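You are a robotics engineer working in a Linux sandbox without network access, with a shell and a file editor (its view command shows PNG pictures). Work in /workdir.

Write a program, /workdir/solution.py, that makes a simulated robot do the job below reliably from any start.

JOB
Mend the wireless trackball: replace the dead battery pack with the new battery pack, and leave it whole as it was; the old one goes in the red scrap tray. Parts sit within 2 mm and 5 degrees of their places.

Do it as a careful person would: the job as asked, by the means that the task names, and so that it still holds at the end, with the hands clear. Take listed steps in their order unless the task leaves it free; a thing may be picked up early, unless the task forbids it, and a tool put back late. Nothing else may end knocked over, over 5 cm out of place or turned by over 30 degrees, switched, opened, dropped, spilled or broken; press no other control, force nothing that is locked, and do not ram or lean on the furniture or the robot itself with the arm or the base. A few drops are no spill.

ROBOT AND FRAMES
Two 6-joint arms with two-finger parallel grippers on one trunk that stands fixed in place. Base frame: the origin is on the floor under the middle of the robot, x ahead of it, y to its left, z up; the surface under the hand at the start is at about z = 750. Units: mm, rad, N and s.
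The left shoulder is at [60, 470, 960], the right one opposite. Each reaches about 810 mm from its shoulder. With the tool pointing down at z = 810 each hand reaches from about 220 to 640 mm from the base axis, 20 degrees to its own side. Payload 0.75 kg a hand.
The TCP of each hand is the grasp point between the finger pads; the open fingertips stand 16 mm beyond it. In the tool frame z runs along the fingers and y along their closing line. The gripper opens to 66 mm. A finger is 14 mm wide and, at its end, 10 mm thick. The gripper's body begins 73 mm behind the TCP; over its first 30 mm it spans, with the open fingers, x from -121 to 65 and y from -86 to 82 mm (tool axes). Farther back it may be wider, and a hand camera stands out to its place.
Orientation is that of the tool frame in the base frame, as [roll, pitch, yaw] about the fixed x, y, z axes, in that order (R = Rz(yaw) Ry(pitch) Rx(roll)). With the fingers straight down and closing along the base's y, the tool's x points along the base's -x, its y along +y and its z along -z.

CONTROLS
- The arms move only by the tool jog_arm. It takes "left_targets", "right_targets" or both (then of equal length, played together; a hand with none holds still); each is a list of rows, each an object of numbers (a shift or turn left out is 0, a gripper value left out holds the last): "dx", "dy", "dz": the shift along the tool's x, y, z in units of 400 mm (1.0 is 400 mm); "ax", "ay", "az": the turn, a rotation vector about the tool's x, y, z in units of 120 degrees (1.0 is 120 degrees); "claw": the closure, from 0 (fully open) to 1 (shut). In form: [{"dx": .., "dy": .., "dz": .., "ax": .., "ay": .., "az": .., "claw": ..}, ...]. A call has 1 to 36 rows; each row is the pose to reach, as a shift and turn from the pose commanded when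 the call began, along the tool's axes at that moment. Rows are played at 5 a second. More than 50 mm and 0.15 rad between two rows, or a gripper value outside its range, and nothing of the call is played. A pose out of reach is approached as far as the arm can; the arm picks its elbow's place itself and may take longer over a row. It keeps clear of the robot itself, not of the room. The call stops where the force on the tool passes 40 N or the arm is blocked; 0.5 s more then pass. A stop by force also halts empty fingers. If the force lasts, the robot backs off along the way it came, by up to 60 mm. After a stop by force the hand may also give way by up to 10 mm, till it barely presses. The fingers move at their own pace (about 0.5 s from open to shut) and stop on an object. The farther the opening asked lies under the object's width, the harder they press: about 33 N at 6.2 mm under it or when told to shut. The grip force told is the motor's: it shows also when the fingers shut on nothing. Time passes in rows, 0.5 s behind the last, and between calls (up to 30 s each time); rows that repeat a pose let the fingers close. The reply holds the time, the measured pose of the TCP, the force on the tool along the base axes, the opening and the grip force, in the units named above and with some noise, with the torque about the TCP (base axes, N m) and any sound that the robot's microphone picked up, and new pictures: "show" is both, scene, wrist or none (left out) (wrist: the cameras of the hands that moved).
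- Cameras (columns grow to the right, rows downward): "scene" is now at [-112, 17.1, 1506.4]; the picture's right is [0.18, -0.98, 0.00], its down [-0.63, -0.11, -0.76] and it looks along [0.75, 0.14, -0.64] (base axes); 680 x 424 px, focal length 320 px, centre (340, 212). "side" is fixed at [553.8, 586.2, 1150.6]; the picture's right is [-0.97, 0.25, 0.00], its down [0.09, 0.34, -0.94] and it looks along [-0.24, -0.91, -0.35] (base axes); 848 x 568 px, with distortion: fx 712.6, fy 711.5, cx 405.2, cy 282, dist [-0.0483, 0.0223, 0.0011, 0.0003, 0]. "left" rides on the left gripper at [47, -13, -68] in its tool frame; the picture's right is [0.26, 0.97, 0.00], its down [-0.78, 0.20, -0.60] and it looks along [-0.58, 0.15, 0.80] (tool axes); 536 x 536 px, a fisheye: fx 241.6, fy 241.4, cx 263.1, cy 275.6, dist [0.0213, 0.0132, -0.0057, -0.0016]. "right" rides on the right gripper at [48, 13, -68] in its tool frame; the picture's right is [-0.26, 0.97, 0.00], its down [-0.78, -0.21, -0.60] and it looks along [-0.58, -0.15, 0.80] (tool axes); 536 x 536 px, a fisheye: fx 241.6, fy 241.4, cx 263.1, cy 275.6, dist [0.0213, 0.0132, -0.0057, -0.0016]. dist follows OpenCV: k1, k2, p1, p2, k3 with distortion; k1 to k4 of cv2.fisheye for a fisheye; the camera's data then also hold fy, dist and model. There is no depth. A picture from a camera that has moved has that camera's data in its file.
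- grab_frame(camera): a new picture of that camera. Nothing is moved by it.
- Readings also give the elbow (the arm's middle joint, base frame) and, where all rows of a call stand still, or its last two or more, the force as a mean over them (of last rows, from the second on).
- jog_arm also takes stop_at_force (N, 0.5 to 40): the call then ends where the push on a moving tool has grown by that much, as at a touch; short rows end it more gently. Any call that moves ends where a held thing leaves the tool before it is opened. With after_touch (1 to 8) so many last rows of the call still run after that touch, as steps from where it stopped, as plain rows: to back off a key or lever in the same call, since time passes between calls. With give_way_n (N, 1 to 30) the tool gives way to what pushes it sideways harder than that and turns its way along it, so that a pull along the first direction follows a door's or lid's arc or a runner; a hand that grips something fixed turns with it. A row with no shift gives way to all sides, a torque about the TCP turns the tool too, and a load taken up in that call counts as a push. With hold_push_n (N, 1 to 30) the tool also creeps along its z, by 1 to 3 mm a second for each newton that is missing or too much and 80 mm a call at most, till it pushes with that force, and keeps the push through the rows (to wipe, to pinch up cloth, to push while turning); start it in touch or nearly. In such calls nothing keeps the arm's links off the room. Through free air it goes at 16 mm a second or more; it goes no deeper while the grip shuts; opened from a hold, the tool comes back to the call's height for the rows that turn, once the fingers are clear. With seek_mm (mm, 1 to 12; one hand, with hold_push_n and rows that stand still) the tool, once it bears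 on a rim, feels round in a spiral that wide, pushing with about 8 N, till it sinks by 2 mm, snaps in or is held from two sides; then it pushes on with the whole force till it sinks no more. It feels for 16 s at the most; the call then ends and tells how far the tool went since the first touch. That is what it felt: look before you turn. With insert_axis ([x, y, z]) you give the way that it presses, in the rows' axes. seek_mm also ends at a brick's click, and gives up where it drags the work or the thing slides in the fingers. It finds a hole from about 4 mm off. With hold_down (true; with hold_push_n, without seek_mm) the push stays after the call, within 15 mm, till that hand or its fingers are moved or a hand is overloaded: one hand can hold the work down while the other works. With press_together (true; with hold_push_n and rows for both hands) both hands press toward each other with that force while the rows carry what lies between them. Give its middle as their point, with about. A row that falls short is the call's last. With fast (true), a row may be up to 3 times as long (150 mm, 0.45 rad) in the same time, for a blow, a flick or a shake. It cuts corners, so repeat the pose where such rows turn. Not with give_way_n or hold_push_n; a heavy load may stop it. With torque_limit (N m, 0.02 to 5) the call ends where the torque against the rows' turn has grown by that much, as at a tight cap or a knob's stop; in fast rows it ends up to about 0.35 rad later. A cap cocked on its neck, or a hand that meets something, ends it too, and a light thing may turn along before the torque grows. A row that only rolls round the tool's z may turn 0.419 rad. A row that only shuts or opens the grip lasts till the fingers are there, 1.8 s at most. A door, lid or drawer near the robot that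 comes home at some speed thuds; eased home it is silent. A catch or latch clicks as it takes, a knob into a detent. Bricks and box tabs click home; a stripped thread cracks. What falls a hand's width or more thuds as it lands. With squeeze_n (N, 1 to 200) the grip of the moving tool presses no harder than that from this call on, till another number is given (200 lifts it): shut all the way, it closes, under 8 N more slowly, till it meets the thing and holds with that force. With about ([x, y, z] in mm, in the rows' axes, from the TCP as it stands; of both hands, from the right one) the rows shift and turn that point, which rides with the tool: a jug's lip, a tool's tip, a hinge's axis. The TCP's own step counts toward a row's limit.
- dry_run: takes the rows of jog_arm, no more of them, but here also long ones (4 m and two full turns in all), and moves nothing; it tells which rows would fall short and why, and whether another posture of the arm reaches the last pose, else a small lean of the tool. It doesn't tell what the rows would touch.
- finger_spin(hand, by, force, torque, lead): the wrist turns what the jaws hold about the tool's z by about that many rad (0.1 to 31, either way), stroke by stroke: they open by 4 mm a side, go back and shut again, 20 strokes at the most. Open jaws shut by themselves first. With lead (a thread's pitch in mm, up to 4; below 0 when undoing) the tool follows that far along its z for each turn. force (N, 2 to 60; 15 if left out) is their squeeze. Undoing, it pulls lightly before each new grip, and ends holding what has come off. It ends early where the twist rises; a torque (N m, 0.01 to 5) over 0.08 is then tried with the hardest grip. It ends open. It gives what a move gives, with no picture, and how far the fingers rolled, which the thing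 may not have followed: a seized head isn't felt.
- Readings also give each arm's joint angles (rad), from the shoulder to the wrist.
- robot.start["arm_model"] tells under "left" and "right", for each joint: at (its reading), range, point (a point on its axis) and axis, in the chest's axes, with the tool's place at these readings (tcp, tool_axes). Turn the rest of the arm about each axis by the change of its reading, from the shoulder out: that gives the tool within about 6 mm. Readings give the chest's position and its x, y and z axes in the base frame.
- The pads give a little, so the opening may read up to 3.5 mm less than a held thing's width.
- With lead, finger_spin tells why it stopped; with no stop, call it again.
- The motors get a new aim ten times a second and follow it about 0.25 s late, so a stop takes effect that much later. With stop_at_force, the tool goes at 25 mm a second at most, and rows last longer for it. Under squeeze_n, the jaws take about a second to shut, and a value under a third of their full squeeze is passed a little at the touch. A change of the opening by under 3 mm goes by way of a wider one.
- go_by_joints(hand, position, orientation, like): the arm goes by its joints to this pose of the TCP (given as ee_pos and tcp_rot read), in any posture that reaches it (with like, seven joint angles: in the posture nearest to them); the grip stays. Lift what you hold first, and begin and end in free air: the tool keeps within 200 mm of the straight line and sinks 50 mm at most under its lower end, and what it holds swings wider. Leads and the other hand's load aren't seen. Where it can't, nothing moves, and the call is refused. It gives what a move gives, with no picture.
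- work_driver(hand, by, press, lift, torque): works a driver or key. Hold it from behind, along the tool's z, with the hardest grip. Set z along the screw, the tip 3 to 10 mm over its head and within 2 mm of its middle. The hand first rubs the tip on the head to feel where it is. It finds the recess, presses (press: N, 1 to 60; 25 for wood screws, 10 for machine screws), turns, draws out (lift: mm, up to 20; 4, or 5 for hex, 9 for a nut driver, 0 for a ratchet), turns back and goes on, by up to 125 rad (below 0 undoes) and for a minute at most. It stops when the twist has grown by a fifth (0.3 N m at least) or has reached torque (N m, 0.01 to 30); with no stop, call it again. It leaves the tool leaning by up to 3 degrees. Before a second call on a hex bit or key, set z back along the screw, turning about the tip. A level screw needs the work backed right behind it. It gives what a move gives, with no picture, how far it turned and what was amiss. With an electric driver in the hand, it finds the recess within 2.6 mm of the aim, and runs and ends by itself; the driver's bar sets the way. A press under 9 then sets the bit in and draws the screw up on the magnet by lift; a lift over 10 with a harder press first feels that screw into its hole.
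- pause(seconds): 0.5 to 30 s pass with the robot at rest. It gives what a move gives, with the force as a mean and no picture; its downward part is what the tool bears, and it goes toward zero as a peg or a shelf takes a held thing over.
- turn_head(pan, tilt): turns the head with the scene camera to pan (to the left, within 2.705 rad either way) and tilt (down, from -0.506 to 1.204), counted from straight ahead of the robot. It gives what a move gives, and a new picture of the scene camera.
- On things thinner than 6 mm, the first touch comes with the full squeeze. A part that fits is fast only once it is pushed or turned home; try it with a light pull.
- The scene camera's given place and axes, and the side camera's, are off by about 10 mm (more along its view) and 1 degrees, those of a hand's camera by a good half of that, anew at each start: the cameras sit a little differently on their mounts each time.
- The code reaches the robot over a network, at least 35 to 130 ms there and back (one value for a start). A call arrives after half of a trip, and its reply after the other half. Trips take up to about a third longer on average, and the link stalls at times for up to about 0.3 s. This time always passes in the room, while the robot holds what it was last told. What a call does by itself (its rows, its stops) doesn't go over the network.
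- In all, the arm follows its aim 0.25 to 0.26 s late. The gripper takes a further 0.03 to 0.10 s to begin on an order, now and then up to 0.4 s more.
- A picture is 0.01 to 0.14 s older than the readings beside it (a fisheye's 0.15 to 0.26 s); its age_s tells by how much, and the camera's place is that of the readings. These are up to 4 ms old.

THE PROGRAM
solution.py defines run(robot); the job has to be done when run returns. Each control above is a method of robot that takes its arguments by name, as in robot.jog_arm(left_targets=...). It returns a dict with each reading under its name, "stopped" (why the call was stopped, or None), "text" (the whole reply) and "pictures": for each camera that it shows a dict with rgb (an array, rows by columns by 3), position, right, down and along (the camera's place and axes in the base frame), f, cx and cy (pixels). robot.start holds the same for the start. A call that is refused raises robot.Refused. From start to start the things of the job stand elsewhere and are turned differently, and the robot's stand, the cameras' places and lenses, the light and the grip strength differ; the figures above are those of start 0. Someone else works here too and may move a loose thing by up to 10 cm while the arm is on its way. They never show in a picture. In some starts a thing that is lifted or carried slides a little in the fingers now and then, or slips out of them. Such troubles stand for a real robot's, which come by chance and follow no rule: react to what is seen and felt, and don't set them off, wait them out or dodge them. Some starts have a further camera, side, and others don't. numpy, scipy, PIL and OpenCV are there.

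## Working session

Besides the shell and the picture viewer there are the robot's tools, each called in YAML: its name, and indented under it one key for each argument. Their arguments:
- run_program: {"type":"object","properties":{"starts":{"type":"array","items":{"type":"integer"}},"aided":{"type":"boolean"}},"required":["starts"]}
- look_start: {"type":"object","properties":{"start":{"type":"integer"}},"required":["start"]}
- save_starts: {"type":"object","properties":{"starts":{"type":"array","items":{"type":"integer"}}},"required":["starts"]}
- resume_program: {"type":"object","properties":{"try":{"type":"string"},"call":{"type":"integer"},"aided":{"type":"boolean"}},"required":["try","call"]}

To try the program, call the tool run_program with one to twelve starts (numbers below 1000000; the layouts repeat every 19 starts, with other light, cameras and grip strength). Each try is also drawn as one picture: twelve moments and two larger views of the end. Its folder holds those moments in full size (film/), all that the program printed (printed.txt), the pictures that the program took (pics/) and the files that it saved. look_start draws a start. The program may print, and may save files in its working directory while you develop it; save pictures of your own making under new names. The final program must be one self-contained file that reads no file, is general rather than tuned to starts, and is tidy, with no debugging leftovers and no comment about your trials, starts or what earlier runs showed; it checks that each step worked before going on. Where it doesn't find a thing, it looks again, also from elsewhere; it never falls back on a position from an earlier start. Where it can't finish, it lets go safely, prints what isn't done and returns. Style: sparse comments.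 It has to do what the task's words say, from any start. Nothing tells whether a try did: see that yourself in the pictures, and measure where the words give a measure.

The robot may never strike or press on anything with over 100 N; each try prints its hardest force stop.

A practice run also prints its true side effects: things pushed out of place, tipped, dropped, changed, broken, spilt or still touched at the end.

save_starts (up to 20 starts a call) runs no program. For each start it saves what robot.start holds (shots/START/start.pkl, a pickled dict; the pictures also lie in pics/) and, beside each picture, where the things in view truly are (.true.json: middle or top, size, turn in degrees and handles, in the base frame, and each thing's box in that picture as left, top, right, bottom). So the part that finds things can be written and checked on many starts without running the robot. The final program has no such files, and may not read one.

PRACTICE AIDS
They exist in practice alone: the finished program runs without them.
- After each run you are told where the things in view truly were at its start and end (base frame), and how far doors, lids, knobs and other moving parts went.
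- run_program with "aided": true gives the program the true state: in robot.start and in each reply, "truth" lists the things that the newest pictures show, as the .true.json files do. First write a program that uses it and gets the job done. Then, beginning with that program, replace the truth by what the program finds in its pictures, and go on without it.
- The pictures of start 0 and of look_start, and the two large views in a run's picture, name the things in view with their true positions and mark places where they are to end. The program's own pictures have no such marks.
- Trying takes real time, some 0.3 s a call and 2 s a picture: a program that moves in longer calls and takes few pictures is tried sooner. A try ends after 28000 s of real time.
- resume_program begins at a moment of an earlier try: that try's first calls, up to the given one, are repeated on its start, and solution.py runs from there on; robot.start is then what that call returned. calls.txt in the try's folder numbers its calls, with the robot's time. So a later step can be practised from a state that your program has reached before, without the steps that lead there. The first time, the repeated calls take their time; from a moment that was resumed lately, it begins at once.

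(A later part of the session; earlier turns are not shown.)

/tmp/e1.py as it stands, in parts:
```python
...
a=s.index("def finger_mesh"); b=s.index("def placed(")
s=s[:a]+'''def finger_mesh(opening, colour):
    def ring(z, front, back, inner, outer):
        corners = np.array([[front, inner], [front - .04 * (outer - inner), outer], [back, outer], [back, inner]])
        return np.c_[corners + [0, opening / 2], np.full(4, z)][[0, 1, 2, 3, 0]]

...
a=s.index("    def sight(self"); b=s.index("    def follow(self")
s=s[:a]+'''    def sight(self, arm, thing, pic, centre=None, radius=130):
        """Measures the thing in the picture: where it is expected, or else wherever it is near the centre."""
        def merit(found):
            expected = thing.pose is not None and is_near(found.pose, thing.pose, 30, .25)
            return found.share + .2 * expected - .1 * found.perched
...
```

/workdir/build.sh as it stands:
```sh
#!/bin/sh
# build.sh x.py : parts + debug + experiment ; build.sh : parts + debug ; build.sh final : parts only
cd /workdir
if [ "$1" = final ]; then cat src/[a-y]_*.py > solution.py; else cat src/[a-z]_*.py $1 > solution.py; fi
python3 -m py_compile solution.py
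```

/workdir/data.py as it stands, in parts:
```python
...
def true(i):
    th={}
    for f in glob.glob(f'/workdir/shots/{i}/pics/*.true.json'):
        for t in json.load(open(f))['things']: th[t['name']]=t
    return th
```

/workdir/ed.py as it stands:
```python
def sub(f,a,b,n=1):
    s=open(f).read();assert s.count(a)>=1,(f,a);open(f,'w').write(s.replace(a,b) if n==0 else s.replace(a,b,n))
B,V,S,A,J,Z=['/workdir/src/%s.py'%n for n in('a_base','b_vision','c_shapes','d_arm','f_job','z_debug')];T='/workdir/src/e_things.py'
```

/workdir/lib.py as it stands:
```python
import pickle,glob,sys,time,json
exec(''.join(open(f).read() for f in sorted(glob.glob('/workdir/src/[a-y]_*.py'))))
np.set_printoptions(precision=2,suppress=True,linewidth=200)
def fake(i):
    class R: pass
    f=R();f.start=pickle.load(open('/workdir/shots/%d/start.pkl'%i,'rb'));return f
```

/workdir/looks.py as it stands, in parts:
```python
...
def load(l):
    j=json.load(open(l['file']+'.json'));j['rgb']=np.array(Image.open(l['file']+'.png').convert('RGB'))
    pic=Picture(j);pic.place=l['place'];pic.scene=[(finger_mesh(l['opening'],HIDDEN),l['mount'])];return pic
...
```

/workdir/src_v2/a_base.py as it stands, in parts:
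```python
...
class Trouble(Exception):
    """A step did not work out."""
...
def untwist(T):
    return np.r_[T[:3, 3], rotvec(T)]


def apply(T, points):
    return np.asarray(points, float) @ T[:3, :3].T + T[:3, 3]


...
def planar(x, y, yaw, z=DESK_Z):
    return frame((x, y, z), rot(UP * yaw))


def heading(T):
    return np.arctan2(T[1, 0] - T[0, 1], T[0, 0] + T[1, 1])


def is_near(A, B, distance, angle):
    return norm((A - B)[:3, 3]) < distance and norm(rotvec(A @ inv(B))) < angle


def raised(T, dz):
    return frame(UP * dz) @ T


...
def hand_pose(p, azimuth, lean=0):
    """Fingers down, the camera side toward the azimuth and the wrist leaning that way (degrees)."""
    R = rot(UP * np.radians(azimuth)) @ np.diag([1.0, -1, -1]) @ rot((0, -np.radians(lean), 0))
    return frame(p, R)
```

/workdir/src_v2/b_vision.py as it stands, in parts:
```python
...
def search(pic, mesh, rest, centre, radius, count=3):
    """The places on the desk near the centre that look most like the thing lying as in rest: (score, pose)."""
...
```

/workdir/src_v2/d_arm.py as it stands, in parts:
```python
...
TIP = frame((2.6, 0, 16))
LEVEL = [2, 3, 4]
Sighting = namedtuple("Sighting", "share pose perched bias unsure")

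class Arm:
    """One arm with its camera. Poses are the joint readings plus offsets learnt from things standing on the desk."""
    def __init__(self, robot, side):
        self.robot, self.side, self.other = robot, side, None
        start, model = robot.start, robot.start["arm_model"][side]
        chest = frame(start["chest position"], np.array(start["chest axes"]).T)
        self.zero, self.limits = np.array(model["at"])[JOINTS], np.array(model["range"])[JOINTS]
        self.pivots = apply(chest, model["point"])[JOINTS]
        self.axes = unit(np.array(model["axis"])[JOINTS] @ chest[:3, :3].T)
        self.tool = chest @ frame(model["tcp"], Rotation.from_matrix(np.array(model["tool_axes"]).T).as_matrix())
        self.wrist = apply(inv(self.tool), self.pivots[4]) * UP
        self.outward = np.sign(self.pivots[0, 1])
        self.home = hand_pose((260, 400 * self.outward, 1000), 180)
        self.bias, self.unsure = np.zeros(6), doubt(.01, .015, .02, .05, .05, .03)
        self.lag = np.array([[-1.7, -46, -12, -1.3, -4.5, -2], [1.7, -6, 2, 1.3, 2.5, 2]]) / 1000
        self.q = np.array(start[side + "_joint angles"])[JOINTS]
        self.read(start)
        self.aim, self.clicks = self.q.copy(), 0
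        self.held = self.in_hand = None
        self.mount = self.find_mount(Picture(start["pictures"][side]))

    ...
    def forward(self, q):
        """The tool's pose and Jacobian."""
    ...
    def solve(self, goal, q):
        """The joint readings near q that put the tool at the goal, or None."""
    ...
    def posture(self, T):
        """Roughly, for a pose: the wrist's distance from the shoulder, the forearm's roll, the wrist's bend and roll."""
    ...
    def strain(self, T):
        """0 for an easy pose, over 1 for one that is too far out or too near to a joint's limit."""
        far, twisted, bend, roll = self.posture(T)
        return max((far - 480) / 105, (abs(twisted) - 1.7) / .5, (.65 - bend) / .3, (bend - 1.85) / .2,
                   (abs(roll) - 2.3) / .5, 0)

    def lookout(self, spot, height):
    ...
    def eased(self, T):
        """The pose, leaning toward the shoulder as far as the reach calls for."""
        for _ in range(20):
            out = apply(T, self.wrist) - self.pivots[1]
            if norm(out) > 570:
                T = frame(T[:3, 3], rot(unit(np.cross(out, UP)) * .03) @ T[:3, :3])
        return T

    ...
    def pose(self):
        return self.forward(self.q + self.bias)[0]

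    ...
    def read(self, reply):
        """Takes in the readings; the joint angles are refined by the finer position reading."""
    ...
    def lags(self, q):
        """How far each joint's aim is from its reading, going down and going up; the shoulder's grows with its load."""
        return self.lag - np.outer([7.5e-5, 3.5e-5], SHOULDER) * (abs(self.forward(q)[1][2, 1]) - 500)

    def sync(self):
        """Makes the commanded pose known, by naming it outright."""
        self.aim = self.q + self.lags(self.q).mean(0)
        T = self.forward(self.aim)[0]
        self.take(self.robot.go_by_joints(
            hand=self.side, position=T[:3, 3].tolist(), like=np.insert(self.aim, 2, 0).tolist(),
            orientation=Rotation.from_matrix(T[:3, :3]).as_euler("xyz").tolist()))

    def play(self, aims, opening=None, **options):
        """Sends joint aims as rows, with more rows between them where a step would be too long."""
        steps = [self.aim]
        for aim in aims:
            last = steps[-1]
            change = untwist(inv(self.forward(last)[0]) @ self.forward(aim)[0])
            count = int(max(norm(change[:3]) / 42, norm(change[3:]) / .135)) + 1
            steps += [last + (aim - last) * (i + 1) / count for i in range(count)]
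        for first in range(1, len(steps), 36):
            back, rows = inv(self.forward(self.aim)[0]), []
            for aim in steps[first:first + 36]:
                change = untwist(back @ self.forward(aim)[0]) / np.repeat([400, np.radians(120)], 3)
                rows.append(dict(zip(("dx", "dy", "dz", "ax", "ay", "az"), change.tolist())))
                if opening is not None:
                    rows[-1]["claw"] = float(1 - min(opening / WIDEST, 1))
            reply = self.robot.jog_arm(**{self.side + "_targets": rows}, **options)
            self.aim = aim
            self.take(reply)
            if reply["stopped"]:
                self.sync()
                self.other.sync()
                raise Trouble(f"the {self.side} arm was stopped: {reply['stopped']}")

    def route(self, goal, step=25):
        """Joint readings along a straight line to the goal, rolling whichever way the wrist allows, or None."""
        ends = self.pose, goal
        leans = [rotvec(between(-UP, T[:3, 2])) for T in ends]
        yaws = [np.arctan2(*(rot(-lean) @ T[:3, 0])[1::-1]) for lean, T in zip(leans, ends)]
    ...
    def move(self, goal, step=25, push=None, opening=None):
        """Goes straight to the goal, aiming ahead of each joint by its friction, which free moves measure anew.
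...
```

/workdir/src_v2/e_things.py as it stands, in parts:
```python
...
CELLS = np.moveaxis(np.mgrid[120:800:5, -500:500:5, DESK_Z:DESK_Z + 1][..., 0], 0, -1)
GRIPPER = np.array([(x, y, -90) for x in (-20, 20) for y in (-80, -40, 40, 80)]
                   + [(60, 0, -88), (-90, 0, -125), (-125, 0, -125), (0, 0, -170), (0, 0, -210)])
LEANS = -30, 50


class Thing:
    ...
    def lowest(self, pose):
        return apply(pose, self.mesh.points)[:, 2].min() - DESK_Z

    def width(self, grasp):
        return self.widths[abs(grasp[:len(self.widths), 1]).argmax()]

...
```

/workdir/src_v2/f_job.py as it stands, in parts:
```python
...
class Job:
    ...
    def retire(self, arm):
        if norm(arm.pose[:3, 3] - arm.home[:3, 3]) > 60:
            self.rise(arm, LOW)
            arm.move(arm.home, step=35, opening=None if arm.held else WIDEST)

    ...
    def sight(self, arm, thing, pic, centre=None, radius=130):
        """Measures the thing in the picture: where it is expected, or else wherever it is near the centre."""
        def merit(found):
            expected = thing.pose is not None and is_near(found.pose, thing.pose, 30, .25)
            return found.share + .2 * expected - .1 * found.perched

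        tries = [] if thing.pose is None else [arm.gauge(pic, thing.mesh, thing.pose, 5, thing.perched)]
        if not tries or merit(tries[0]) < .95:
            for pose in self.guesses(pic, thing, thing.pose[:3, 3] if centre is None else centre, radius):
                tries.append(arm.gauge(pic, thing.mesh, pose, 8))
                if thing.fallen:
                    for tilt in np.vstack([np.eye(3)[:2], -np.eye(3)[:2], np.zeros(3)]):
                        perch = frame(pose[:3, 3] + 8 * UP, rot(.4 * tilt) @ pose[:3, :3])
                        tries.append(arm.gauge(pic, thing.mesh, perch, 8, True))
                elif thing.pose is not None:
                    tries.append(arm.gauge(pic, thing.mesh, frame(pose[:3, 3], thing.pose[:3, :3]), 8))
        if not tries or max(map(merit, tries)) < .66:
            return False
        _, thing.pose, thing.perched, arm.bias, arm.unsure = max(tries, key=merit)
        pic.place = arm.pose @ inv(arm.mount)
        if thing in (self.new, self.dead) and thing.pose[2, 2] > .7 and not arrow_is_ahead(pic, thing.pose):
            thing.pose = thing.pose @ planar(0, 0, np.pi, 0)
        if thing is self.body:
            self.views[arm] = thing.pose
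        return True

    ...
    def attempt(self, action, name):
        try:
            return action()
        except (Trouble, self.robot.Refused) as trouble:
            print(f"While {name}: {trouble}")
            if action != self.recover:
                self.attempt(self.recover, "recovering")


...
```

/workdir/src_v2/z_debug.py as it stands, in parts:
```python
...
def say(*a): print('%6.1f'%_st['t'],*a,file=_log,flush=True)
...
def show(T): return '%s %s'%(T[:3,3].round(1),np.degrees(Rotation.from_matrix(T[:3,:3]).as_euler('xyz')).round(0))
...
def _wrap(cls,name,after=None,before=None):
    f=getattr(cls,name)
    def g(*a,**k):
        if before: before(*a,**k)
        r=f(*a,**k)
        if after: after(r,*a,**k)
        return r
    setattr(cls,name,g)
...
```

resume_program:
  try: "030_start129"
  call: 121

```text
start 129: the program ran to its end; ended at 262 s after 2 calls; force stops 0; side effects: tb cover is still touched; tb cover does not stay where it was left; picture: runs/031_start129/film.png
truly, at the start (base frame, mm): wireless trackball middle [373.0, 33.0, 772.0], turned -110.0 degrees; new battery pack middle [305.0, 207.0, 757.0], turned 49.0 degrees; palm cover middle [345.0, 43.0, 775.0], turned -110.0 degrees; red scrap tray top [340.0, -135.0, 754.0], turned -90.0 degrees; scrap tray middle [340.0, -135.0, 760.0], turned -90.0 degrees; sponge middle [518.0, 275.0, 766.0]; lid middle [620.0, 45.0, 960.0], turned -90.0 degrees; mug middle [560.0, 145.0, 797.0], turned -150.0 degrees; instruction card middle [344.0, -290.0, 751.0], turned -90.0 degrees; print button middle [632.0, 254.0, 803.0], slid to -0.0 (shut 0.0, open 2.0); water bottle middle [620.0, 45.0, 856.0], turned -90.0 degrees; game case middle [600.0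, -86.0, 785.0], turned -101.0 degrees; cross screwdriver middle [525.0, -265.0, 765.0], turned -76.0 degrees; game case middle [600.0, -83.0, 771.0], turned -84.0 degrees; red game controller right stick middle [571.0, 419.0, 801.0], turned to 0.0 degrees (shut -22.0, open 22.0); game case middle [600.0, -80.0, 757.0], turned -95.0 degrees
truly, at the end (base frame, mm): wireless trackball middle [353.0, -8.0, 772.0], turned -2.0 degrees; new battery pack middle [305.0, 207.0, 757.0], turned 49.0 degrees; palm cover middle [280.0, -10.0, 795.0], turned -93.0 degrees; dead battery pack middle [352.0, -32.0, 765.0], turned -2.0 degrees; red scrap tray top [340.0, -135.0, 754.0], turned -90.0 degrees; scrap tray middle [340.0, -135.0, 760.0], turned -90.0 degrees; instruction card middle [344.0, -290.0, 751.0], turned -90.0 degrees; game case middle [600.0, -86.0, 785.0], turned -101.0 degrees; game case middle [600.0, -83.0, 771.0], turned -84.0 degrees; game case middle [600.0, -80.0, 757.0], turned -95.0 degrees; mug middle [560.0, 145.0, 797.0], turned -150.0 degrees; water bottle middle [620.0, 45.0, 856.0], turned -90.0 degrees; cross screwdriver middle [525.0, -265.0, 765.0], turned -76.0 degrees; sponge middle [518.0, 275.0, 766.0]; red game controller right stick middle [571.0, 419.0, 801.0], turned to 0.0 degrees (shut -22.0, open 22.0); lid middle [620.0, 45.0, 960.0], turned -90.0 degrees
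truly, parts that move: print button slides from 0 (shut) to 2 (open) mm: -0 at the start, -0 to -0 on the way, -0 at the end; red game controller right stick turns from -22 (shut) to 22 (open) degrees: 0 at the start, 0 to 0 on the way, 0 at the end; label printer lid turns from 0 (shut) to 105 (open) degrees: -0 at the start, -0 to -0 on the way, -0 at the end; screen cleaner spray bottle trigger turns from 0 (shut) to 20 (open) degrees: -0 at the start, -0 to -0 on the way, -0 at the end
[279.1, -11.7, 823.7] [1.234, 0.642, 0.0, 1.452, -0.339, 0.983, -1.637] [137.3, -256.9, 1167.0]
every row is in reach
['stopped', 'text', 'every row is in reach', 'pictures']
clock: 262.1
left_ee_pos: [256.0, 389.2, 1003.9]
left_tcp_rot: [-3.077, -0.009, -3.115]
left_ft_force: [1.3, -0.4, 0.2]
left_mean force: [0.46, -0.14, -0.03]
left_moment: [-0.01, -0.01, -0.01]
left_opening: 65.8
left_gripper_force: 0.0
left_joint angles: [0.332, -0.485, 0.0, 2.224, 0.065, 1.389, 0.346]
left_elbow: [-22.0, 498.0, 1254.9]
right_ee_pos: [281.2, -6.1, 797.3]
right_tcp_rot: [-3.086, -0.3, -0.108]
right_ft_force: [0.5, 1.1, 2.9]
right_mean force: [0.85, 1.51, 2.79]
right_moment: [-0.15, 0.09, -0.07]
right_opening: 56.4
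right_gripper_force: 25.0
right_joint angles: [1.234, 0.689, 0.0, 1.468, -0.363, 0.89, -1.592]
right_elbow: [138.3, -244.9, 1153.3]
right joints allow a turn about the tool's z of: [4.538, -1.396]
chest position: [-0.1, -0.1, 960.0]
chest axes: [[1.0, 0.0, 0.0], [0.0, 1.0, 0.0], [0.0, 0.0, 1.0]]
head pan, tilt: [0.0, 0.998]
['stopped', 'text', 'clock', 'left_ee_pos', 'left_tcp_rot', 'left_ft_force', 'left_mean force', 'left_moment', 'left_opening', 'left_gripper_force', 'left_joint angles', 'left_elbow', 'right_ee_pos', 'right_tcp_rot', 'right_ft_force', 'right_mean force', 'right_moment', 'right_opening', 'right_gripper_force', 'right_joint angles', 'right_elbow', "right joints allow a turn about the tool's z of", 'chest position', 'chest axes', 'head pan, tilt', 'pictures'] None
[[-3.05433, 3.05433], [-1.81514, 1.22173], [0.0, 0.0], [0.03491, 3.10669], [-3.05433, 3.05433], [-1.8326, 2.19911], [-3.05433, 3.05433]]
```

```bash
cd /workdir && cat > x.py <<'E'
def run(robot):
    s=robot.start
    R=Rotation.from_euler('xyz',s['right_tcp_rot']).as_matrix()
    rows=[dict(zip(('dx','dy','dz'),(R.T@[0,0,-d]/400).tolist())) for d in (40,48,54,60,66,72,78)]
    r=robot.dry_run(right_targets=rows);print(r['text'][:900]);print([k for k in r])
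    r=robot.jog_arm(right_targets=rows[:5]+rows[4:5]*2);print([l for l in r['text'].split('\n') if not l.startswith(('left','chest'))],r['stopped'])
E
./build.sh x.py
```

```text
(no output)
```

resume_program:
  try: "030_start129"
  call: 121

```text
start 129: the program ran to its end; ended at 262 s after 2 calls; force stops 0; side effects: tb cover is still touched; tb cover does not stay where it was left; picture: runs/032_start129/film.png
truly, at the start (base frame, mm): wireless trackball middle [373.0, 33.0, 772.0], turned -110.0 degrees; new battery pack middle [305.0, 207.0, 757.0], turned 49.0 degrees; palm cover middle [345.0, 43.0, 775.0], turned -110.0 degrees; red scrap tray top [340.0, -135.0, 754.0], turned -90.0 degrees; scrap tray middle [340.0, -135.0, 760.0], turned -90.0 degrees; sponge middle [518.0, 275.0, 766.0]; lid middle [620.0, 45.0, 960.0], turned -90.0 degrees; mug middle [560.0, 145.0, 797.0], turned -150.0 degrees; instruction card middle [344.0, -290.0, 751.0], turned -90.0 degrees; print button middle [632.0, 254.0, 803.0], slid to -0.0 (shut 0.0, open 2.0); water bottle middle [620.0, 45.0, 856.0], turned -90.0 degrees; game case middle [600.0, -86.0, 785.0], turned -101.0 degrees; cross screwdriver middle [525.0, -265.0, 765.0], turned -76.0 degrees; game case middle [600.0, -83.0, 771.0], turned -84.0 degrees; red game controller right stick middle [571.0, 419.0, 801.0], turned to 0.0 degrees (shut -22.0, open 22.0); game case middle [600.0, -80.0, 757.0], turned -95.0 degrees
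truly, at the end (base frame, mm): wireless trackball middle [353.0, -8.0, 772.0], turned -2.0 degrees; new battery pack middle [305.0, 207.0, 757.0], turned 49.0 degrees; palm cover middle [281.0, -10.0, 781.0], turned -93.0 degrees; dead battery pack middle [352.0, -32.0, 765.0], turned -2.0 degrees; red scrap tray top [340.0, -135.0, 754.0], turned -90.0 degrees; scrap tray middle [340.0, -135.0, 760.0], turned -90.0 degrees; instruction card middle [344.0, -290.0, 751.0], turned -90.0 degrees; game case middle [600.0, -83.0, 771.0], turned -84.0 degrees; game case middle [600.0, -80.0, 757.0], turned -95.0 degrees; game case middle [600.0, -86.0, 785.0], turned -101.0 degrees; mug middle [560.0, 145.0, 797.0], turned -150.0 degrees; cross screwdriver middle [525.0, -265.0, 765.0], turned -76.0 degrees; water bottle middle [620.0, 45.0, 856.0], turned -90.0 degrees; sponge middle [518.0, 275.0, 766.0]; red game controller right stick middle [571.0, 419.0, 801.0], turned to 0.0 degrees (shut -22.0, open 22.0); red game controller direction pad middle [569.0, 471.0, 794.0], slid to -0.0 (shut 0.0, open 2.0)
truly, parts that move: print button slides from 0 (shut) to 2 (open) mm: -0 at the start, -0 to -0 on the way, -0 at the end; red game controller right stick turns from -22 (shut) to 22 (open) degrees: 0 at the start, 0 to 0 on the way, 0 at the end; red game controller direction pad slides from 0 (shut) to 2 (open) mm: -0 at the start, -0 to -0 on the way, -0 at the end
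right hand would fall short: row 5, 6, 7 (row 5: the arm would meet the robot's body; short by 4.0 mm and 0.0 rad; no clear posture reaches the last pose from here; it does with the tool turned by [-0.157, 0.209, -0.052] rad about the base axes)
['stopped', 'text', 'right hand would fall short', 'pictures']
['clock: 261.7', 'right_ee_pos: [281.4, -5.7, 783.2]', 'right_tcp_rot: [-3.086, -0.3, -0.108]', 'right_ft_force: [0.3, 0.8, 2.9]', 'right_moment: [-0.2, 0.06, -0.07]', 'right_opening: 56.4', 'right_gripper_force: 24.9', 'right_joint angles: [1.232, 0.717, 0.0, 1.468, -0.372, 0.864, -1.58]', 'right_elbow: [138.4, -241.3, 1146.6]', "right hand out of reach, approached as far as the arm can: row 5 (row 5: the arm would meet the robot's body; short by 4.0 mm and 0.0 rad)", "right joints allow a turn about the tool's z of: [4.189, 0.0]", 'head pan, tilt: [0.0, 0.998]'] None
```

```bash
cd /workdir && cat > x.py <<'E'
import re
def run(robot):
    job=Job(robot);a=job.arms[0]
    for b in job.arms: b.sync()
    for b in job.arms: job.retire(b)
    a.move(hand_pose((330,-100,980),90),35)
    a.sync();back=inv(a.forward(a.aim)[0]);out=[]
    def row(T):
        c=untwist(back@T)/np.repeat([400,np.radians(120)],3);return dict(zip(("dx","dy","dz","ax","ay","az"),c.tolist()))
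    for y in (0,-200):
      for az in (0,30,60,90,135,180):
        for lean in (-30,0,30):
          for x in (200,230,260,290,320):
            T=hand_pose((x,y,940),az,lean)
            r=robot.dry_run(right_targets=[row(T),row(raised(T,-190))])
            t=r['text'];m=re.search(r'\(row (\d): (.*?); short by ([\d.]+) mm',t)
            out.append((y,az,lean,x,m and (int(m[1]),m[2],float(m[3]))))
            if not m: break
    _pk.dump(out,open('lim.pkl','wb'))
E
./build.sh x.py
```

```text
(no output)
```

run_program:
  starts: [0]

```text
start 0: the program ran to its end; ended at 22 s after 150 calls; force stops 0; side effects: none; picture: runs/033_start0/film.png
truly, at the start (base frame, mm): wireless trackball middle [549.0, -113.0, 772.0], turned -59.0 degrees; new battery pack middle [437.0, -136.0, 757.0], turned 165.0 degrees; palm cover middle [523.0, -128.0, 775.0], turned -59.0 degrees; red scrap tray top [484.0, 47.0, 754.0], turned -1.0 degrees; scrap tray middle [484.0, 47.0, 760.0], turned -1.0 degrees; instruction card middle [488.0, -296.0, 751.0], turned -86.0 degrees; cross screwdriver middle [675.0, -315.0, 765.0], turned -76.0 degrees; sponge middle [668.0, 225.0, 766.0]
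truly, at the end (base frame, mm): wireless trackball middle [549.0, -113.0, 772.0], turned -59.0 degrees; new battery pack middle [437.0, -136.0, 757.0], turned 165.0 degrees; palm cover middle [523.0, -128.0, 775.0], turned -59.0 degrees; red scrap tray top [484.0, 47.0, 754.0], turned -1.0 degrees; scrap tray middle [484.0, 47.0, 760.0], turned -1.0 degrees; instruction card middle [488.0, -296.0, 751.0], turned -86.0 degrees; lid middle [770.0, -5.0, 960.0], turned -90.0 degrees
```

```bash
cd /workdir && python3 - <<'E'
import pickle,collections
o=pickle.load(open('runs/033_start0/lim.pkl','rb'));d=collections.OrderedDict()
for y,az,lean,x,m in o: d.setdefault((y,az,lean),[]).append('%d:%s'%(x,'ok' if not m else 'r%d%s%d'%(m[0],'B' if 'body' in m[1] else '?',m[2])))
for k,v in d.items(): print(k,' '.join(v))
print(set(m[1] for *_,m in o if m))
E
```

```text
(0, 0, -30) 200:r1?128 230:r1?110 260:r1?96 290:r1?85 320:r1?79
(0, 0, 0) 200:r1?124 230:r1?107 260:r1?92 290:r1?82 320:r1?76
(0, 0, 30) 200:r1?119 230:r1?104 260:r1?90 290:r1?79 320:r1?74
(0, 30, -30) 200:r1?109 230:r1?93 260:r1?79 290:r1?69 320:r1?62
(0, 30, 0) 200:r1?105 230:r1?89 260:r1?76 290:r1?66 320:r1?60
(0, 30, 30) 200:r1?101 230:r1?86 260:r1?73 290:r1?63 320:r1?59
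(0, 60, -30) 200:r1?64 230:r1?48 260:r1?34 290:r1?24 320:r1?13
(0, 60, 0) 200:r1?62 230:r1?48 260:r1?36 290:r1?26 320:r1?16
(0, 60, 30) 200:r1?62 230:r1?49 260:r1?35 290:r1?32 320:r1?39
(0, 90, -30) 200:r2B107 230:r2B80 260:r2B19 290:ok
(0, 90, 0) 200:r2B105 230:r2B68 260:r2B10 290:ok
(0, 90, 30) 200:r1?6 230:r1?12 260:r1?19 290:r1?25 320:r1?31
(0, 135, -30) 200:r2B106 230:ok
(0, 135, 0) 200:r2B104 230:r2B43 260:ok
(0, 135, 30) 200:r2B106 230:r2B77 260:r2B40 290:ok
(0, 180, -30) 200:ok
(0, 180, 0) 200:r2B42 230:r2B15 260:ok
(0, 180, 30) 200:r2B74 230:r2B53 260:r2B52 290:ok
(-200, 0, -30) 200:r1?122 230:r1?105 260:r1?91 290:r1?81 320:r1?73
(-200, 0, 0) 200:r1?116 230:r1?100 260:r1?85 290:r1?76 320:r1?69
(-200, 0, 30) 200:r1?109 230:r1?94 260:r1?80 290:r1?70 320:r1?65
(-200, 30, -30) 200:r1?96 230:r1?80 260:r1?67 290:r1?55 320:r1?47
(-200, 30, 0) 200:r1?91 230:r1?75 260:r1?62 290:r1?52 320:r1?43
(-200, 30, 30) 200:r1?84 230:r1?70 260:r1?56 290:r1?46 320:r1?40
(-200, 60, -30) 200:r1?21 230:r2?80 260:r2B67 290:ok
(-200, 60, 0) 200:r1?27 230:r1?7 260:ok
(-200, 60, 30) 200:r1?30 230:r1?13 260:ok
(-200, 90, -30) 200:r2B107 230:r2B80 260:r2B19 290:ok
(-200, 90, 0) 200:r2B105 230:r2B68 260:r2B10 290:ok
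(-200, 90, 30) 200:r2B107 230:r2B77 260:r2B25 290:ok
(-200, 135, -30) 200:r2B106 230:ok
(-200, 135, 0) 200:r2B104 230:r2B43 260:ok
(-200, 135, 30) 200:r2B106 230:r2B77 260:r2B40 290:ok
(-200, 180, -30) 200:ok
(-200, 180, 0) 200:r2B42 230:r2B15 260:ok
(-200, 180, 30) 200:r2B74 230:r2B53 260:r2B52 290:ok
{'joint 6 at its end (1 is at the shoulder)', 'joint 5, 6 at its end (1 is at the shoulder)', "the arm would meet the robot's body", "the arm can't take that pose from this posture", 'joint 5 at its end (1 is at the shoulder)'}
```

```bash
cd /workdir && sed -i 's/hand_pose((330,-100,980),90)/hand_pose((330,-100,980),-90)/; s/for y in (0,-200):/for y in (0,):/; s/for az in (0,30,60,90,135,180):/for az in (30,0,-15,-30,-45,-60,-75,-90,-135):/; s/(200,230,260,290,320)/(220,240,260,280,300,320,340,360)/; s/(-30,0,30)/(-30,-15,0,30)/' x.py && ./build.sh x.py
```

```text
(no output)
```

run_program:
  starts: [0]

```text
start 0: the program ran to its end; ended at 23 s after 158 calls; force stops 0; side effects: none; picture: runs/034_start0/film.png
truly, at the start (base frame, mm): wireless trackball middle [549.0, -113.0, 772.0], turned -59.0 degrees; new battery pack middle [437.0, -136.0, 757.0], turned 165.0 degrees; palm cover middle [523.0, -128.0, 775.0], turned -59.0 degrees; red scrap tray top [484.0, 47.0, 754.0], turned -1.0 degrees; scrap tray middle [484.0, 47.0, 760.0], turned -1.0 degrees; instruction card middle [488.0, -296.0, 751.0], turned -86.0 degrees; cross screwdriver middle [675.0, -315.0, 765.0], turned -76.0 degrees; sponge middle [668.0, 225.0, 766.0]
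truly, at the end (base frame, mm): wireless trackball middle [549.0, -113.0, 772.0], turned -59.0 degrees; new battery pack middle [437.0, -136.0, 757.0], turned 165.0 degrees; palm cover middle [523.0, -128.0, 775.0], turned -59.0 degrees; red scrap tray top [484.0, 47.0, 754.0], turned -1.0 degrees; scrap tray middle [484.0, 47.0, 760.0], turned -1.0 degrees; instruction card middle [488.0, -296.0, 751.0], turned -86.0 degrees; lid middle [770.0, -5.0, 960.0], turned -90.0 degrees
```

```bash
cd /workdir && cat > t_lim.py <<'E'
import pickle,collections,numpy as np
from lib import *
o=pickle.load(open('runs/033_start0/lim.pkl','rb'))+pickle.load(open('runs/034_start0/lim.pkl','rb'))
D=[(az,lean,x,750+(m[2] if m else 0),bool(m)) for y,az,lean,x,m in o if not m or (m[0]==2 and 'body' in m[1])]
D=sorted(set(D))
def pts(p):
    zt,zs,zc=p[2:5]
    return np.array([(-121,0,-zt),(65,0,-zc)]+[(x,y,-zs) for x in(-25,25) for y in(-84,84)]+[(0,y,16) for y in (-40,40)]+[(0,y,-25) for y in (-55,55)]+[(0,y,-50) for y in (-72,72)]+[(-60,0,-p[5])])
def gap(p,az,lean,x,z):
    P=apply(hand_pose((x,0,z),az,lean),pts(p));return np.maximum(P[:,0]-p[0],P[:,2]-p[1]).min()
def res(p): return np.array([gap(p,*d[:4]) if d[4] else min(gap(p,*d[:4]),0) for d in D])
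from scipy.optimize import least_squares
r=least_squares(res,[178,838,90,73,73,80],loss='soft_l1',f_scale=3,diff_step=.01);print(r.x.round(),np.percentile(r.fun,[0,5,25,50,75,95,100]).round())
for d,e in zip(D,r.fun):
    if abs(e)>9: print(d,round(e))
E
python3 t_lim.py
```

```text
[179. 854. 115.  86.  93. 155.] [-15.  -7.  -3.   0.   2.   7.  21.]
(-90, -15, 240, 777.0, True) -11
(-90, 0, 240, 772.0, True) -11
(-90, 30, 240, 788.0, True) -11
(-30, -15, 240, 797.0, True) 14
(-30, 0, 220, 817.0, True) 13
(-15, -15, 220, 800.0, True) 10
(30, -15, 240, 787.0, True) 10
(90, -30, 200, 857.0, True) -11
(90, 0, 200, 855.0, True) -15
(90, 30, 200, 857.0, True) -11
(135, -30, 200, 856.0, True) -12
(180, 0, 200, 792.0, True) 21
```

```bash
cd /workdir && cat > t_lim2.py <<'E'
exec(open('t_lim.py').read().split('def pts')[0])
G=np.array([(x, y, -90) for x in (-20, 20) for y in (-80, -40, 40, 80)]+[(60, 0, -88), (-90, 0, -125), (-125, 0, -125), (0, 0, -170), (0, 0, -210),(0,-55,-15),(0,55,-15)])
for X,Z in((185,860),(190,865),(190,870),(195,865)):
    g=np.array([(apply(hand_pose((x,0,z),az,lean),G)[:,[0,2]]-[X,Z]).max(1).min() for az,lean,x,z,b in D]);b=np.array([d[4] for d in D])
    print(X,Z,'blocked',np.percentile(g[b],[0,10,50,90,100]).round(),'free',np.percentile(g[~b],[0,10,50]).round())
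E
python3 t_lim2.py; python3 - <<'E'
import json,glob
for i in range(19):
    f=glob.glob('/workdir/shots/%d/pics/*scene*.true.json'%i)[0];t=json.load(open(f));t=t if isinstance(t,list) else t.get('things',t)
    print(i,[(e['name'][:5],[round(v) for v in (e.get('middle') or e.get('top'))[:2]]) for e in t if e['name'] in('wireless trackball','new battery pack','scrap tray')])
E
```

```text
185 860 blocked [-16. -10.  -0.   9.  19.] free [-7. -2.  7.]
190 865 blocked [-21. -15.  -5.   4.  14.] free [-12.  -7.   2.]
190 870 blocked [-22. -15.  -9.  -0.  12.] free [-12.  -7.   2.]
195 865 blocked [-24. -17.  -6.   4.  14.] free [-17. -12.  -3.]Traceback (most recent call last):
  File "<stdin>", line 4, in <module>
TypeError: 'NoneType' object is not subscriptable
```

```bash
cd /workdir && python3 - <<'E'
import json,glob
f=glob.glob('/workdir/shots/3/pics/*.true.json');print(f);print(open(f[0]).read()[:400])
E
python3 - <<'E'
import sys;sys.path.insert(0,'/workdir')
from ed import *
sub(A,'''LEVEL = [2, 3, 4]
''','''GRIPPER = np.array([(x, y, -90) for x in (-20, 20) for y in (-80, -40, 40, 80)]
                   + [(60, 0, -88), (-90, 0, -125), (-125, 0, -125), (0, 0, -170), (0, 0, -210)])
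PLATFORM = 190, 870
LEVEL = [2, 3, 4]
''')
sub(T,'''GRIPPER = np.array([(x, y, -90) for x in (-20, 20) for y in (-80, -40, 40, 80)]
                   + [(60, 0, -88), (-90, 0, -125), (-125, 0, -125), (0, 0, -170), (0, 0, -210)])
''','')
sub(A,'''        """0 for an easy pose, over 1 for one that is too far out or too near to a joint's limit."""
        far, twisted, bend, roll = self.posture(T)
        return max((far - 480) / 105, (abs(twisted) - 1.7) / .5, (.65 - bend) / .3, (bend - 1.85) / .2,
                   (abs(roll) - 2.3) / .5, 0)
''','''        """0 for an easy pose, over 1 for one too far out, or too near to a joint's limit or the robot's platform."""
        far, twisted, bend, roll = self.posture(T)
        gap = min((apply(T, GRIPPER)[:, ::2] - PLATFORM).max(1).min(), T[0, 3] - PLATFORM[0] - 45)
        return max((far - 480) / 105, (abs(twisted) - 1.7) / .5, (.65 - bend) / .3, (bend - 1.85) / .2,
                   (abs(roll) - 2.3) / .5, 1 - gap / 25, 2 * any(is_near(T, other, 25, .3) for other in self.barred))
''')
sub(A,'''        self.aim, self.clicks = self.q.copy(), 0
''','''        self.aim, self.clicks, self.barred = self.q.copy(), 0, []
''')
sub(A,'''                raise Trouble(f"the {self.side} arm was stopped: {reply['stopped']}")
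''','''                raise Trouble(f"the {self.side} arm was stopped: {reply['stopped']}")
            if "out of reach" in reply["text"]:
                self.sync()
                if not is_near(self.forward(self.aim)[0], self.forward(aim)[0], 20, .1):
                    raise Trouble(f"the {self.side} arm fell short")
''')
E
```

```text
['/workdir/shots/3/pics/000_side.true.json', '/workdir/shots/3/pics/000_scene.true.json', '/workdir/shots/3/pics/000_right.true.json', '/workdir/shots/3/pics/000_left.true.json']
{"time_s": 0.0, "things": [{"name": "wireless trackball", "centre": [383.0, 10.0, 772.0], "size": [58.0, 122.0, 44.0], "yaw": -124.0, "tilt": 0, "foot_top_z": [750.0, 794.0], "box": [312, 404, 440, 468]}, {"name": "new battery pack", "centre": [392.0, 152.0, 757.0], "size": [24.0, 34.0, 14.0], "yaw": 169.0, "tilt": 0, "foot_top_z": [750.0, 764.0], "box": [458, 494, 505, 539]}, {"name": "palm cover
```

```bash
cd /workdir && python3 - <<'E'
import json,glob
for i in range(19):
    d={}
    for f in glob.glob('/workdir/shots/%d/pics/*.true.json'%i):
        for e in json.load(open(f))['things']:
            if e['name'] in('wireless trackball','new battery pack','scrap tray') and 'centre' in e: d[e['name'][:4]]=[round(v) for v in e['centre'][:2]]
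    print(i,*['%s %d,%d'%(k,*v) for k,v in sorted(d.items())],end=' | ')
import sys;sys.path.insert(0,'/workdir')
from ed import *
sub(A,'''            if "out of reach" in reply["text"]:
                self.sync()
                if not is_near(self.forward(self.aim)[0], self.forward(aim)[0], 20, .1):
                    raise Trouble(f"the {self.side} arm fell short")
''','''            if "out of reach" in reply["text"]:
                self.barred.append(self.forward(steps[-1] + self.bias)[0])
                self.sync()
                raise Trouble(f"the {self.side} arm fell short")
''')
sub(A,'is_near(T, other, 25, .3)','is_near(T, other, 40, .3)')
sub(T,'''    def width(self, grasp):''','''    def settled(self, pose):
        """The pose made level on the desk, or None if it is far from that."""
        rest = max(self.rests, key=lambda rest: rest[2, :3] @ pose[2, :3])
        level = planar(*pose[:2, 3], heading(pose @ inv(rest))) @ rest
        return level if is_near(level, pose, 4, .14) else None

    def width(self, grasp):''')
sub(J,'''        pic.place = arm.pose @ inv(arm.mount)
        if thing in (self.new''','''        pic.place = arm.pose @ inv(arm.mount)
        if thing.perched and thing.settled(thing.pose) is not None:
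            thing.pose, thing.perched = thing.settled(thing.pose), False
        if thing in (self.new''')
sub(J,'except (Trouble, self.robot.Refused) as trouble:','except (Trouble, ValueError, self.robot.Refused) as trouble:')
E
cat > x_drop.py <<'E'

import os,random
_rng=random.Random();_drops={}
def _plan(robot):
    _rng.seed(int(sum(abs(v) for v in robot.start['left_ee_pos'])*10)+SEED)
    for n in WHO: _drops[n]=_rng.choice(WHEN[n])
    say('!! plan',_drops)
WHEN={'cover':[0,1,1],'dead pack':[0,1,1],'new pack':[0,1,1,2],'cover2':[0,1,1,2,3]}
_play=Arm.play;_seen={}
def play(s,aims,opening=None,**k):
    n=s.held and s.held.name
    if n=='cover' and _job[0].new in _job[0].fitted: n='cover2'
    if n in _drops and len(aims)>3 and s.held not in _job[0].fitted and not k:
        if _drops[n]==0:
            del _drops[n];m=max(1,int(len(aims)*_rng.uniform(.6,1) if s.held.lowest(s.pose@s.in_hand)<20 else len(aims)*_rng.random()))
            _play(s,aims[:m],opening);say('!! DROP',n,show(s.pose@s.in_hand))
            _play(s,[s.aim]*4,66,squeeze_n=200);_play(s,[raised_aim(s)]*2);_play(s,[s.aim]*5,0,squeeze_n=25)
            s.sync();raise Trouble('test drop')
        _drops[n]-=1
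    return _play(s,aims,opening,**k)
def raised_aim(s):
    q=s.solve(s.eased(raised(s.pose,25)),s.q);return s.aim if q is None else q+s.lags(q)[0]
Arm.play=play
_job=[]
_wrap(Job,'__init__',lambda r,s,robot:(_job.append(s),_plan(robot)))
SEED=0;WHO=['cover','dead pack','new pack','cover2']
E
./build.sh x_drop.py
```

```text
0 new  437,-136 scra 484,47 wire 549,-113 | 1 new  335,37 scra 390,-135 wire 448,42 | 2 new  318,109 scra 390,-135 wire 401,5 | 3 new  392,152 scra 390,-135 wire 383,10 | 4 new  397,98 scra 440,-185 wire 450,-55 | 5 new  518,12 scra 440,-185 wire 481,-56 | 6 new  322,136 scra 332,-86 wire 395,40 | 7 new  398,65 scra 355,-184 wire 378,-26 | 8 new  467,143 scra 390,-135 wire 439,-1 | 9 new  349,63 scra 390,-135 wire 411,-33 | 10 new  231,-43 scra 290,-185 wire 346,-65 | 11 new  303,225 scra 267,99 wire 326,-31 | 12 new  413,-62 scra 290,-135 wire 297,78 | 13 new  269,-28 scra 340,-185 wire 406,-59 | 14 new  431,93 scra 288,-97 wire 420,-36 | 15 new  305,207 scra 340,-135 wire 373,33 | 16 new  323,6 scra 298,-100 wire 384,119 | 17 new  358,-76 scra 351,-182 wire 453,62 | 18 new  536,-37 scra 460,-195 wire 448,96 | 
```

```bash
cd /workdir && python3 - <<'E'
from ed import *
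sub(A,'''        gap = min((apply(T, GRIPPER)[:, ::2] - PLATFORM).max(1).min(), T[0, 3] - PLATFORM[0] - 45)
''','''        gap = (apply(T, [*GRIPPER, (0, -55, -15), (0, 55, -15)])[:, ::2] - PLATFORM).max(1).min()
''')
sub(A,'PLATFORM = 190, 870','PLATFORM = 185, 860')
sub(A,'1 - gap / 25','.9 - gap / 40')
E
./build.sh x_drop.py; grep -h "grip . (0, 25)" runs/030_start105/log.txt
```

```text
 118.3 grip r (0, 25) 56.1 [341.5 -69.  779.9]
 210.2 grip r (0, 25) 23.0 [338.6 -75.  781.6]
 301.2 grip r (0, 25) 23.1 [222.9 -32.7 772. ]
 360.8 grip l (0, 25) 56.3 [265.7  61.3 773.4]
```

run_program:
  starts: [3,9]

```text
start 3: the program ran to its end; ended at 5776 s after 757 calls; force stops 0; side effects: tb dead was dropped, not set down; picture: runs/035_start3/film.png
truly, at the start (base frame, mm): wireless trackball middle [383.0, 10.0, 772.0], turned -124.0 degrees; new battery pack middle [392.0, 152.0, 757.0], turned 169.0 degrees; palm cover middle [358.0, 27.0, 775.0], turned -124.0 degrees; red scrap tray top [390.0, -135.0, 754.0], turned -90.0 degrees; scrap tray middle [390.0, -135.0, 760.0], turned -90.0 degrees; lid middle [670.0, 45.0, 960.0], turned -90.0 degrees; instruction card middle [375.0, -270.0, 751.0], turned -92.0 degrees; mug middle [610.0, 145.0, 797.0], turned -150.0 degrees; sponge middle [568.0, 275.0, 766.0]; water bottle middle [670.0, 45.0, 856.0], turned -90.0 degrees
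truly, at the end (base frame, mm): wireless trackball middle [378.0, 28.0, 772.0], turned -5.0 degrees; new battery pack middle [392.0, 152.0, 757.0], turned 169.0 degrees; palm cover middle [474.0, -42.0, 764.0], turned -96.0 degrees; dead battery pack middle [331.0, -77.0, 757.0], turned 102.0 degrees; red scrap tray top [390.0, -135.0, 754.0], turned -90.0 degrees; instruction card middle [375.0, -270.0, 751.0], turned -92.0 degrees; scrap tray middle [390.0, -135.0, 760.0], turned -90.0 degrees; sponge middle [568.0, 275.0, 766.0]; cross screwdriver middle [575.0, -265.0, 765.0], turned -76.0 degrees; red game controller right stick middle [621.0, 419.0, 801.0], turned to 0.0 degrees (shut -22.0, open 22.0); red game controller direction pad middle [620.0, 471.0, 794.0], slid to -0.0 (shut 0.0, open 2.0); red game controller middle [607.0, 445.0, 771.0], turned -90.0 degrees
truly, parts that move: red game controller right stick turns from -22 (shut) to 22 (open) degrees: 0 at the start, 0 to 0 on the way, 0 at the end; red game controller left stick turns from -22 (shut) to 22 (open) degrees: 0 at the start, 0 to 0 on the way, 0 at the end; print button slides from 0 (shut) to 2 (open) mm: -0 at the start, -0 to -0 on the way, -0 at the end; label printer lid turns from 0 (shut) to 105 (open) degrees: -0 at the start, -0 to -0 on the way, -0 at the end; red game controller button 2 slides from 0 (shut) to 2 (open) mm: -0 at the start, -0 to -0 on the way, -0 at the end; top pedestal drawer slides from 0 (shut) to 455 (open) mm: 0 at the start, 0 to 0 on the way, 0 at the end; red game controller direction pad slides from 0 (shut) to 2 (open) mm: -0 at the start, -0 to -0 on the way, -0 at the end; red game controller button 3 slides from 0 (shut) to 2 (open) mm: -0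 at the start, -0 to -0 on the way, -0 at the end
While taking off the cover: test drop
While taking off the cover: the right arm was stopped: stopped in row 4 (right hand): the held thing left the tool; the commanded pose is now the measured one
While taking off the cover: the fingers did not shut on the cover
While taking off the cover: the right arm was stopped: stopped in row 4 (right hand): the held thing left the tool; the commanded pose is now the measured one
While taking off the cover: the left arm was stopped: stopped in row 5 (left hand): the held thing left the tool; the commanded pose is now the measured one
While scrapping the dead pack: test drop
While scrapping the dead pack: the dead pack is not to be seen
While scrapping the dead pack: the dead pack is not to be seen
While scrapping the dead pack: the dead pack is not to be seen
While scrapping the dead pack: the dead pack is not to be seen
While scrapping the dead pack: the dead pack is not to be seen
While scrapping the dead pack: the dead pack is not to be seen
While scrapping the dead pack: the dead pack is not to be seen
While scrapping the dead pack: the dead pack is not to be seen
While scrapping the dead pack: the dead pack is not to be seen
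While scrapping the dead pack: the dead pack is not to be seen
While scrapping the dead pack: the dead pack is not to be seen
While scrapping the dead pack: the dead pack is not to be seen
While scrapping the dead pack: the dead pack is not to be seen
While scrapping the dead pack: the dead pack is not to be seen
While scrapping the dead pack: the dead pack is not to be seen
While scrapping the dead pack: the dead pack is not to be seen
Not done: scrapping the dead pack, fitting the new pack, closing the cover, putting the trackball back, checking the cover

start 9: the program ran to its end; ended at 4871 s after 706 calls; force stops 0; side effects: none; picture: runs/035_start9/film.png
truly, at the start (base frame, mm): wireless trackball middle [411.0, -33.0, 772.0], turned -100.0 degrees; new battery pack middle [349.0, 63.0, 757.0], turned -125.0 degrees; palm cover middle [381.0, -27.0, 775.0], turned -100.0 degrees; red scrap tray top [390.0, -135.0, 754.0], turned -90.0 degrees; instruction card middle [402.0, -293.0, 751.0], turned -95.0 degrees; scrap tray middle [390.0, -135.0, 760.0], turned -90.0 degrees; cross screwdriver middle [575.0, -265.0, 765.0], turned -76.0 degrees; lid middle [670.0, 45.0, 960.0], turned -90.0 degrees; mug middle [610.0, 145.0, 797.0], turned -150.0 degrees; sponge middle [568.0, 275.0, 766.0]; water bottle middle [670.0, 45.0, 856.0], turned -90.0 degrees; game case middle [650.0, -86.0, 785.0], turned -101.0 degrees; game case middle [650.0, -83.0, 771.0], turned -84.0 degrees; game case middle [650.0, -80.0, 757.0], turned -95.0 degrees; print button middle [682.0, 254.0, 803.0], slid to -0.0 (shut 0.0, open 2.0)
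truly, at the end (base frame, mm): wireless trackball middle [416.0, -2.0, 772.0], turned 0.0 degrees; new battery pack middle [349.0, 63.0, 757.0], turned -125.0 degrees; palm cover middle [332.0, -45.0, 764.0], turned 37.0 degrees; dead battery pack middle [377.0, -66.0, 757.0], turned -36.0 degrees; red scrap tray top [390.0, -136.0, 754.0], turned -90.0 degrees; instruction card middle [402.0, -293.0, 751.0], turned -95.0 degrees; scrap tray middle [390.0, -136.0, 760.0], turned -90.0 degrees; sponge middle [568.0, 275.0, 766.0]; cross screwdriver middle [575.0, -265.0, 765.0], turned -76.0 degrees; red game controller right stick middle [621.0, 419.0, 801.0], turned to 0.0 degrees (shut -22.0, open 22.0); red game controller direction pad middle [619.0, 471.0, 794.0], slid to -0.0 (shut 0.0, open 2.0); red game controller middle [607.0, 445.0, 771.0], turned -90.0 degrees
truly, parts that move: print button slides from 0 (shut) to 2 (open) mm: -0 at the start, -0 to -0 on the way, -0 at the end; red game controller right stick turns from -22 (shut) to 22 (open) degrees: 0 at the start, 0 to 0 on the way, 0 at the end; red game controller direction pad slides from 0 (shut) to 2 (open) mm: -0 at the start, -0 to -0 on the way, -0 at the end; red game controller button 2 slides from 0 (shut) to 2 (open) mm: -0 at the start, -0 to -0 on the way, -0 at the end; red game controller left stick turns from -22 (shut) to 22 (open) degrees: 0 at the start, 0 to 0 on the way, 0 at the end; red game controller button 1 slides from 0 (shut) to 2 (open) mm: -0 at the start, -0 to -0 on the way, -0 at the end; top pedestal drawer slides from 0 (shut) to 455 (open) mm: 0 at the start, 0 to 0 on the way, 0 at the end; red game controller button 3 slides from 0 (shut) to 2 (open) mm: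 -0 at the start, -0 to -0 on the way, -0 at the end
While taking off the cover: test drop
While taking off the cover: the fingers did not shut on the cover
While scrapping the dead pack: the trackball has been moved
While scrapping the dead pack: test drop
While scrapping the dead pack: the dead pack is not to be seen
While scrapping the dead pack: the dead pack is not to be seen
While scrapping the dead pack: the dead pack is not to be seen
While scrapping the dead pack: the dead pack is not to be seen
While scrapping the dead pack: the dead pack is not to be seen
While scrapping the dead pack: the dead pack is not to be seen
While scrapping the dead pack: the dead pack is not to be seen
While scrapping the dead pack: the dead pack is not to be seen
While scrapping the dead pack: the dead pack is not to be seen
While scrapping the dead pack: the dead pack is not to be seen
While scrapping the dead pack: the dead pack is not to be seen
While scrapping the dead pack: the dead pack is not to be seen
While scrapping the dead pack: the dead pack is not to be seen
While scrapping the dead pack: the dead pack is not to be seen
Not done: scrapping the dead pack, fitting the new pack, closing the cover, putting the trackball back, checking the cover
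```

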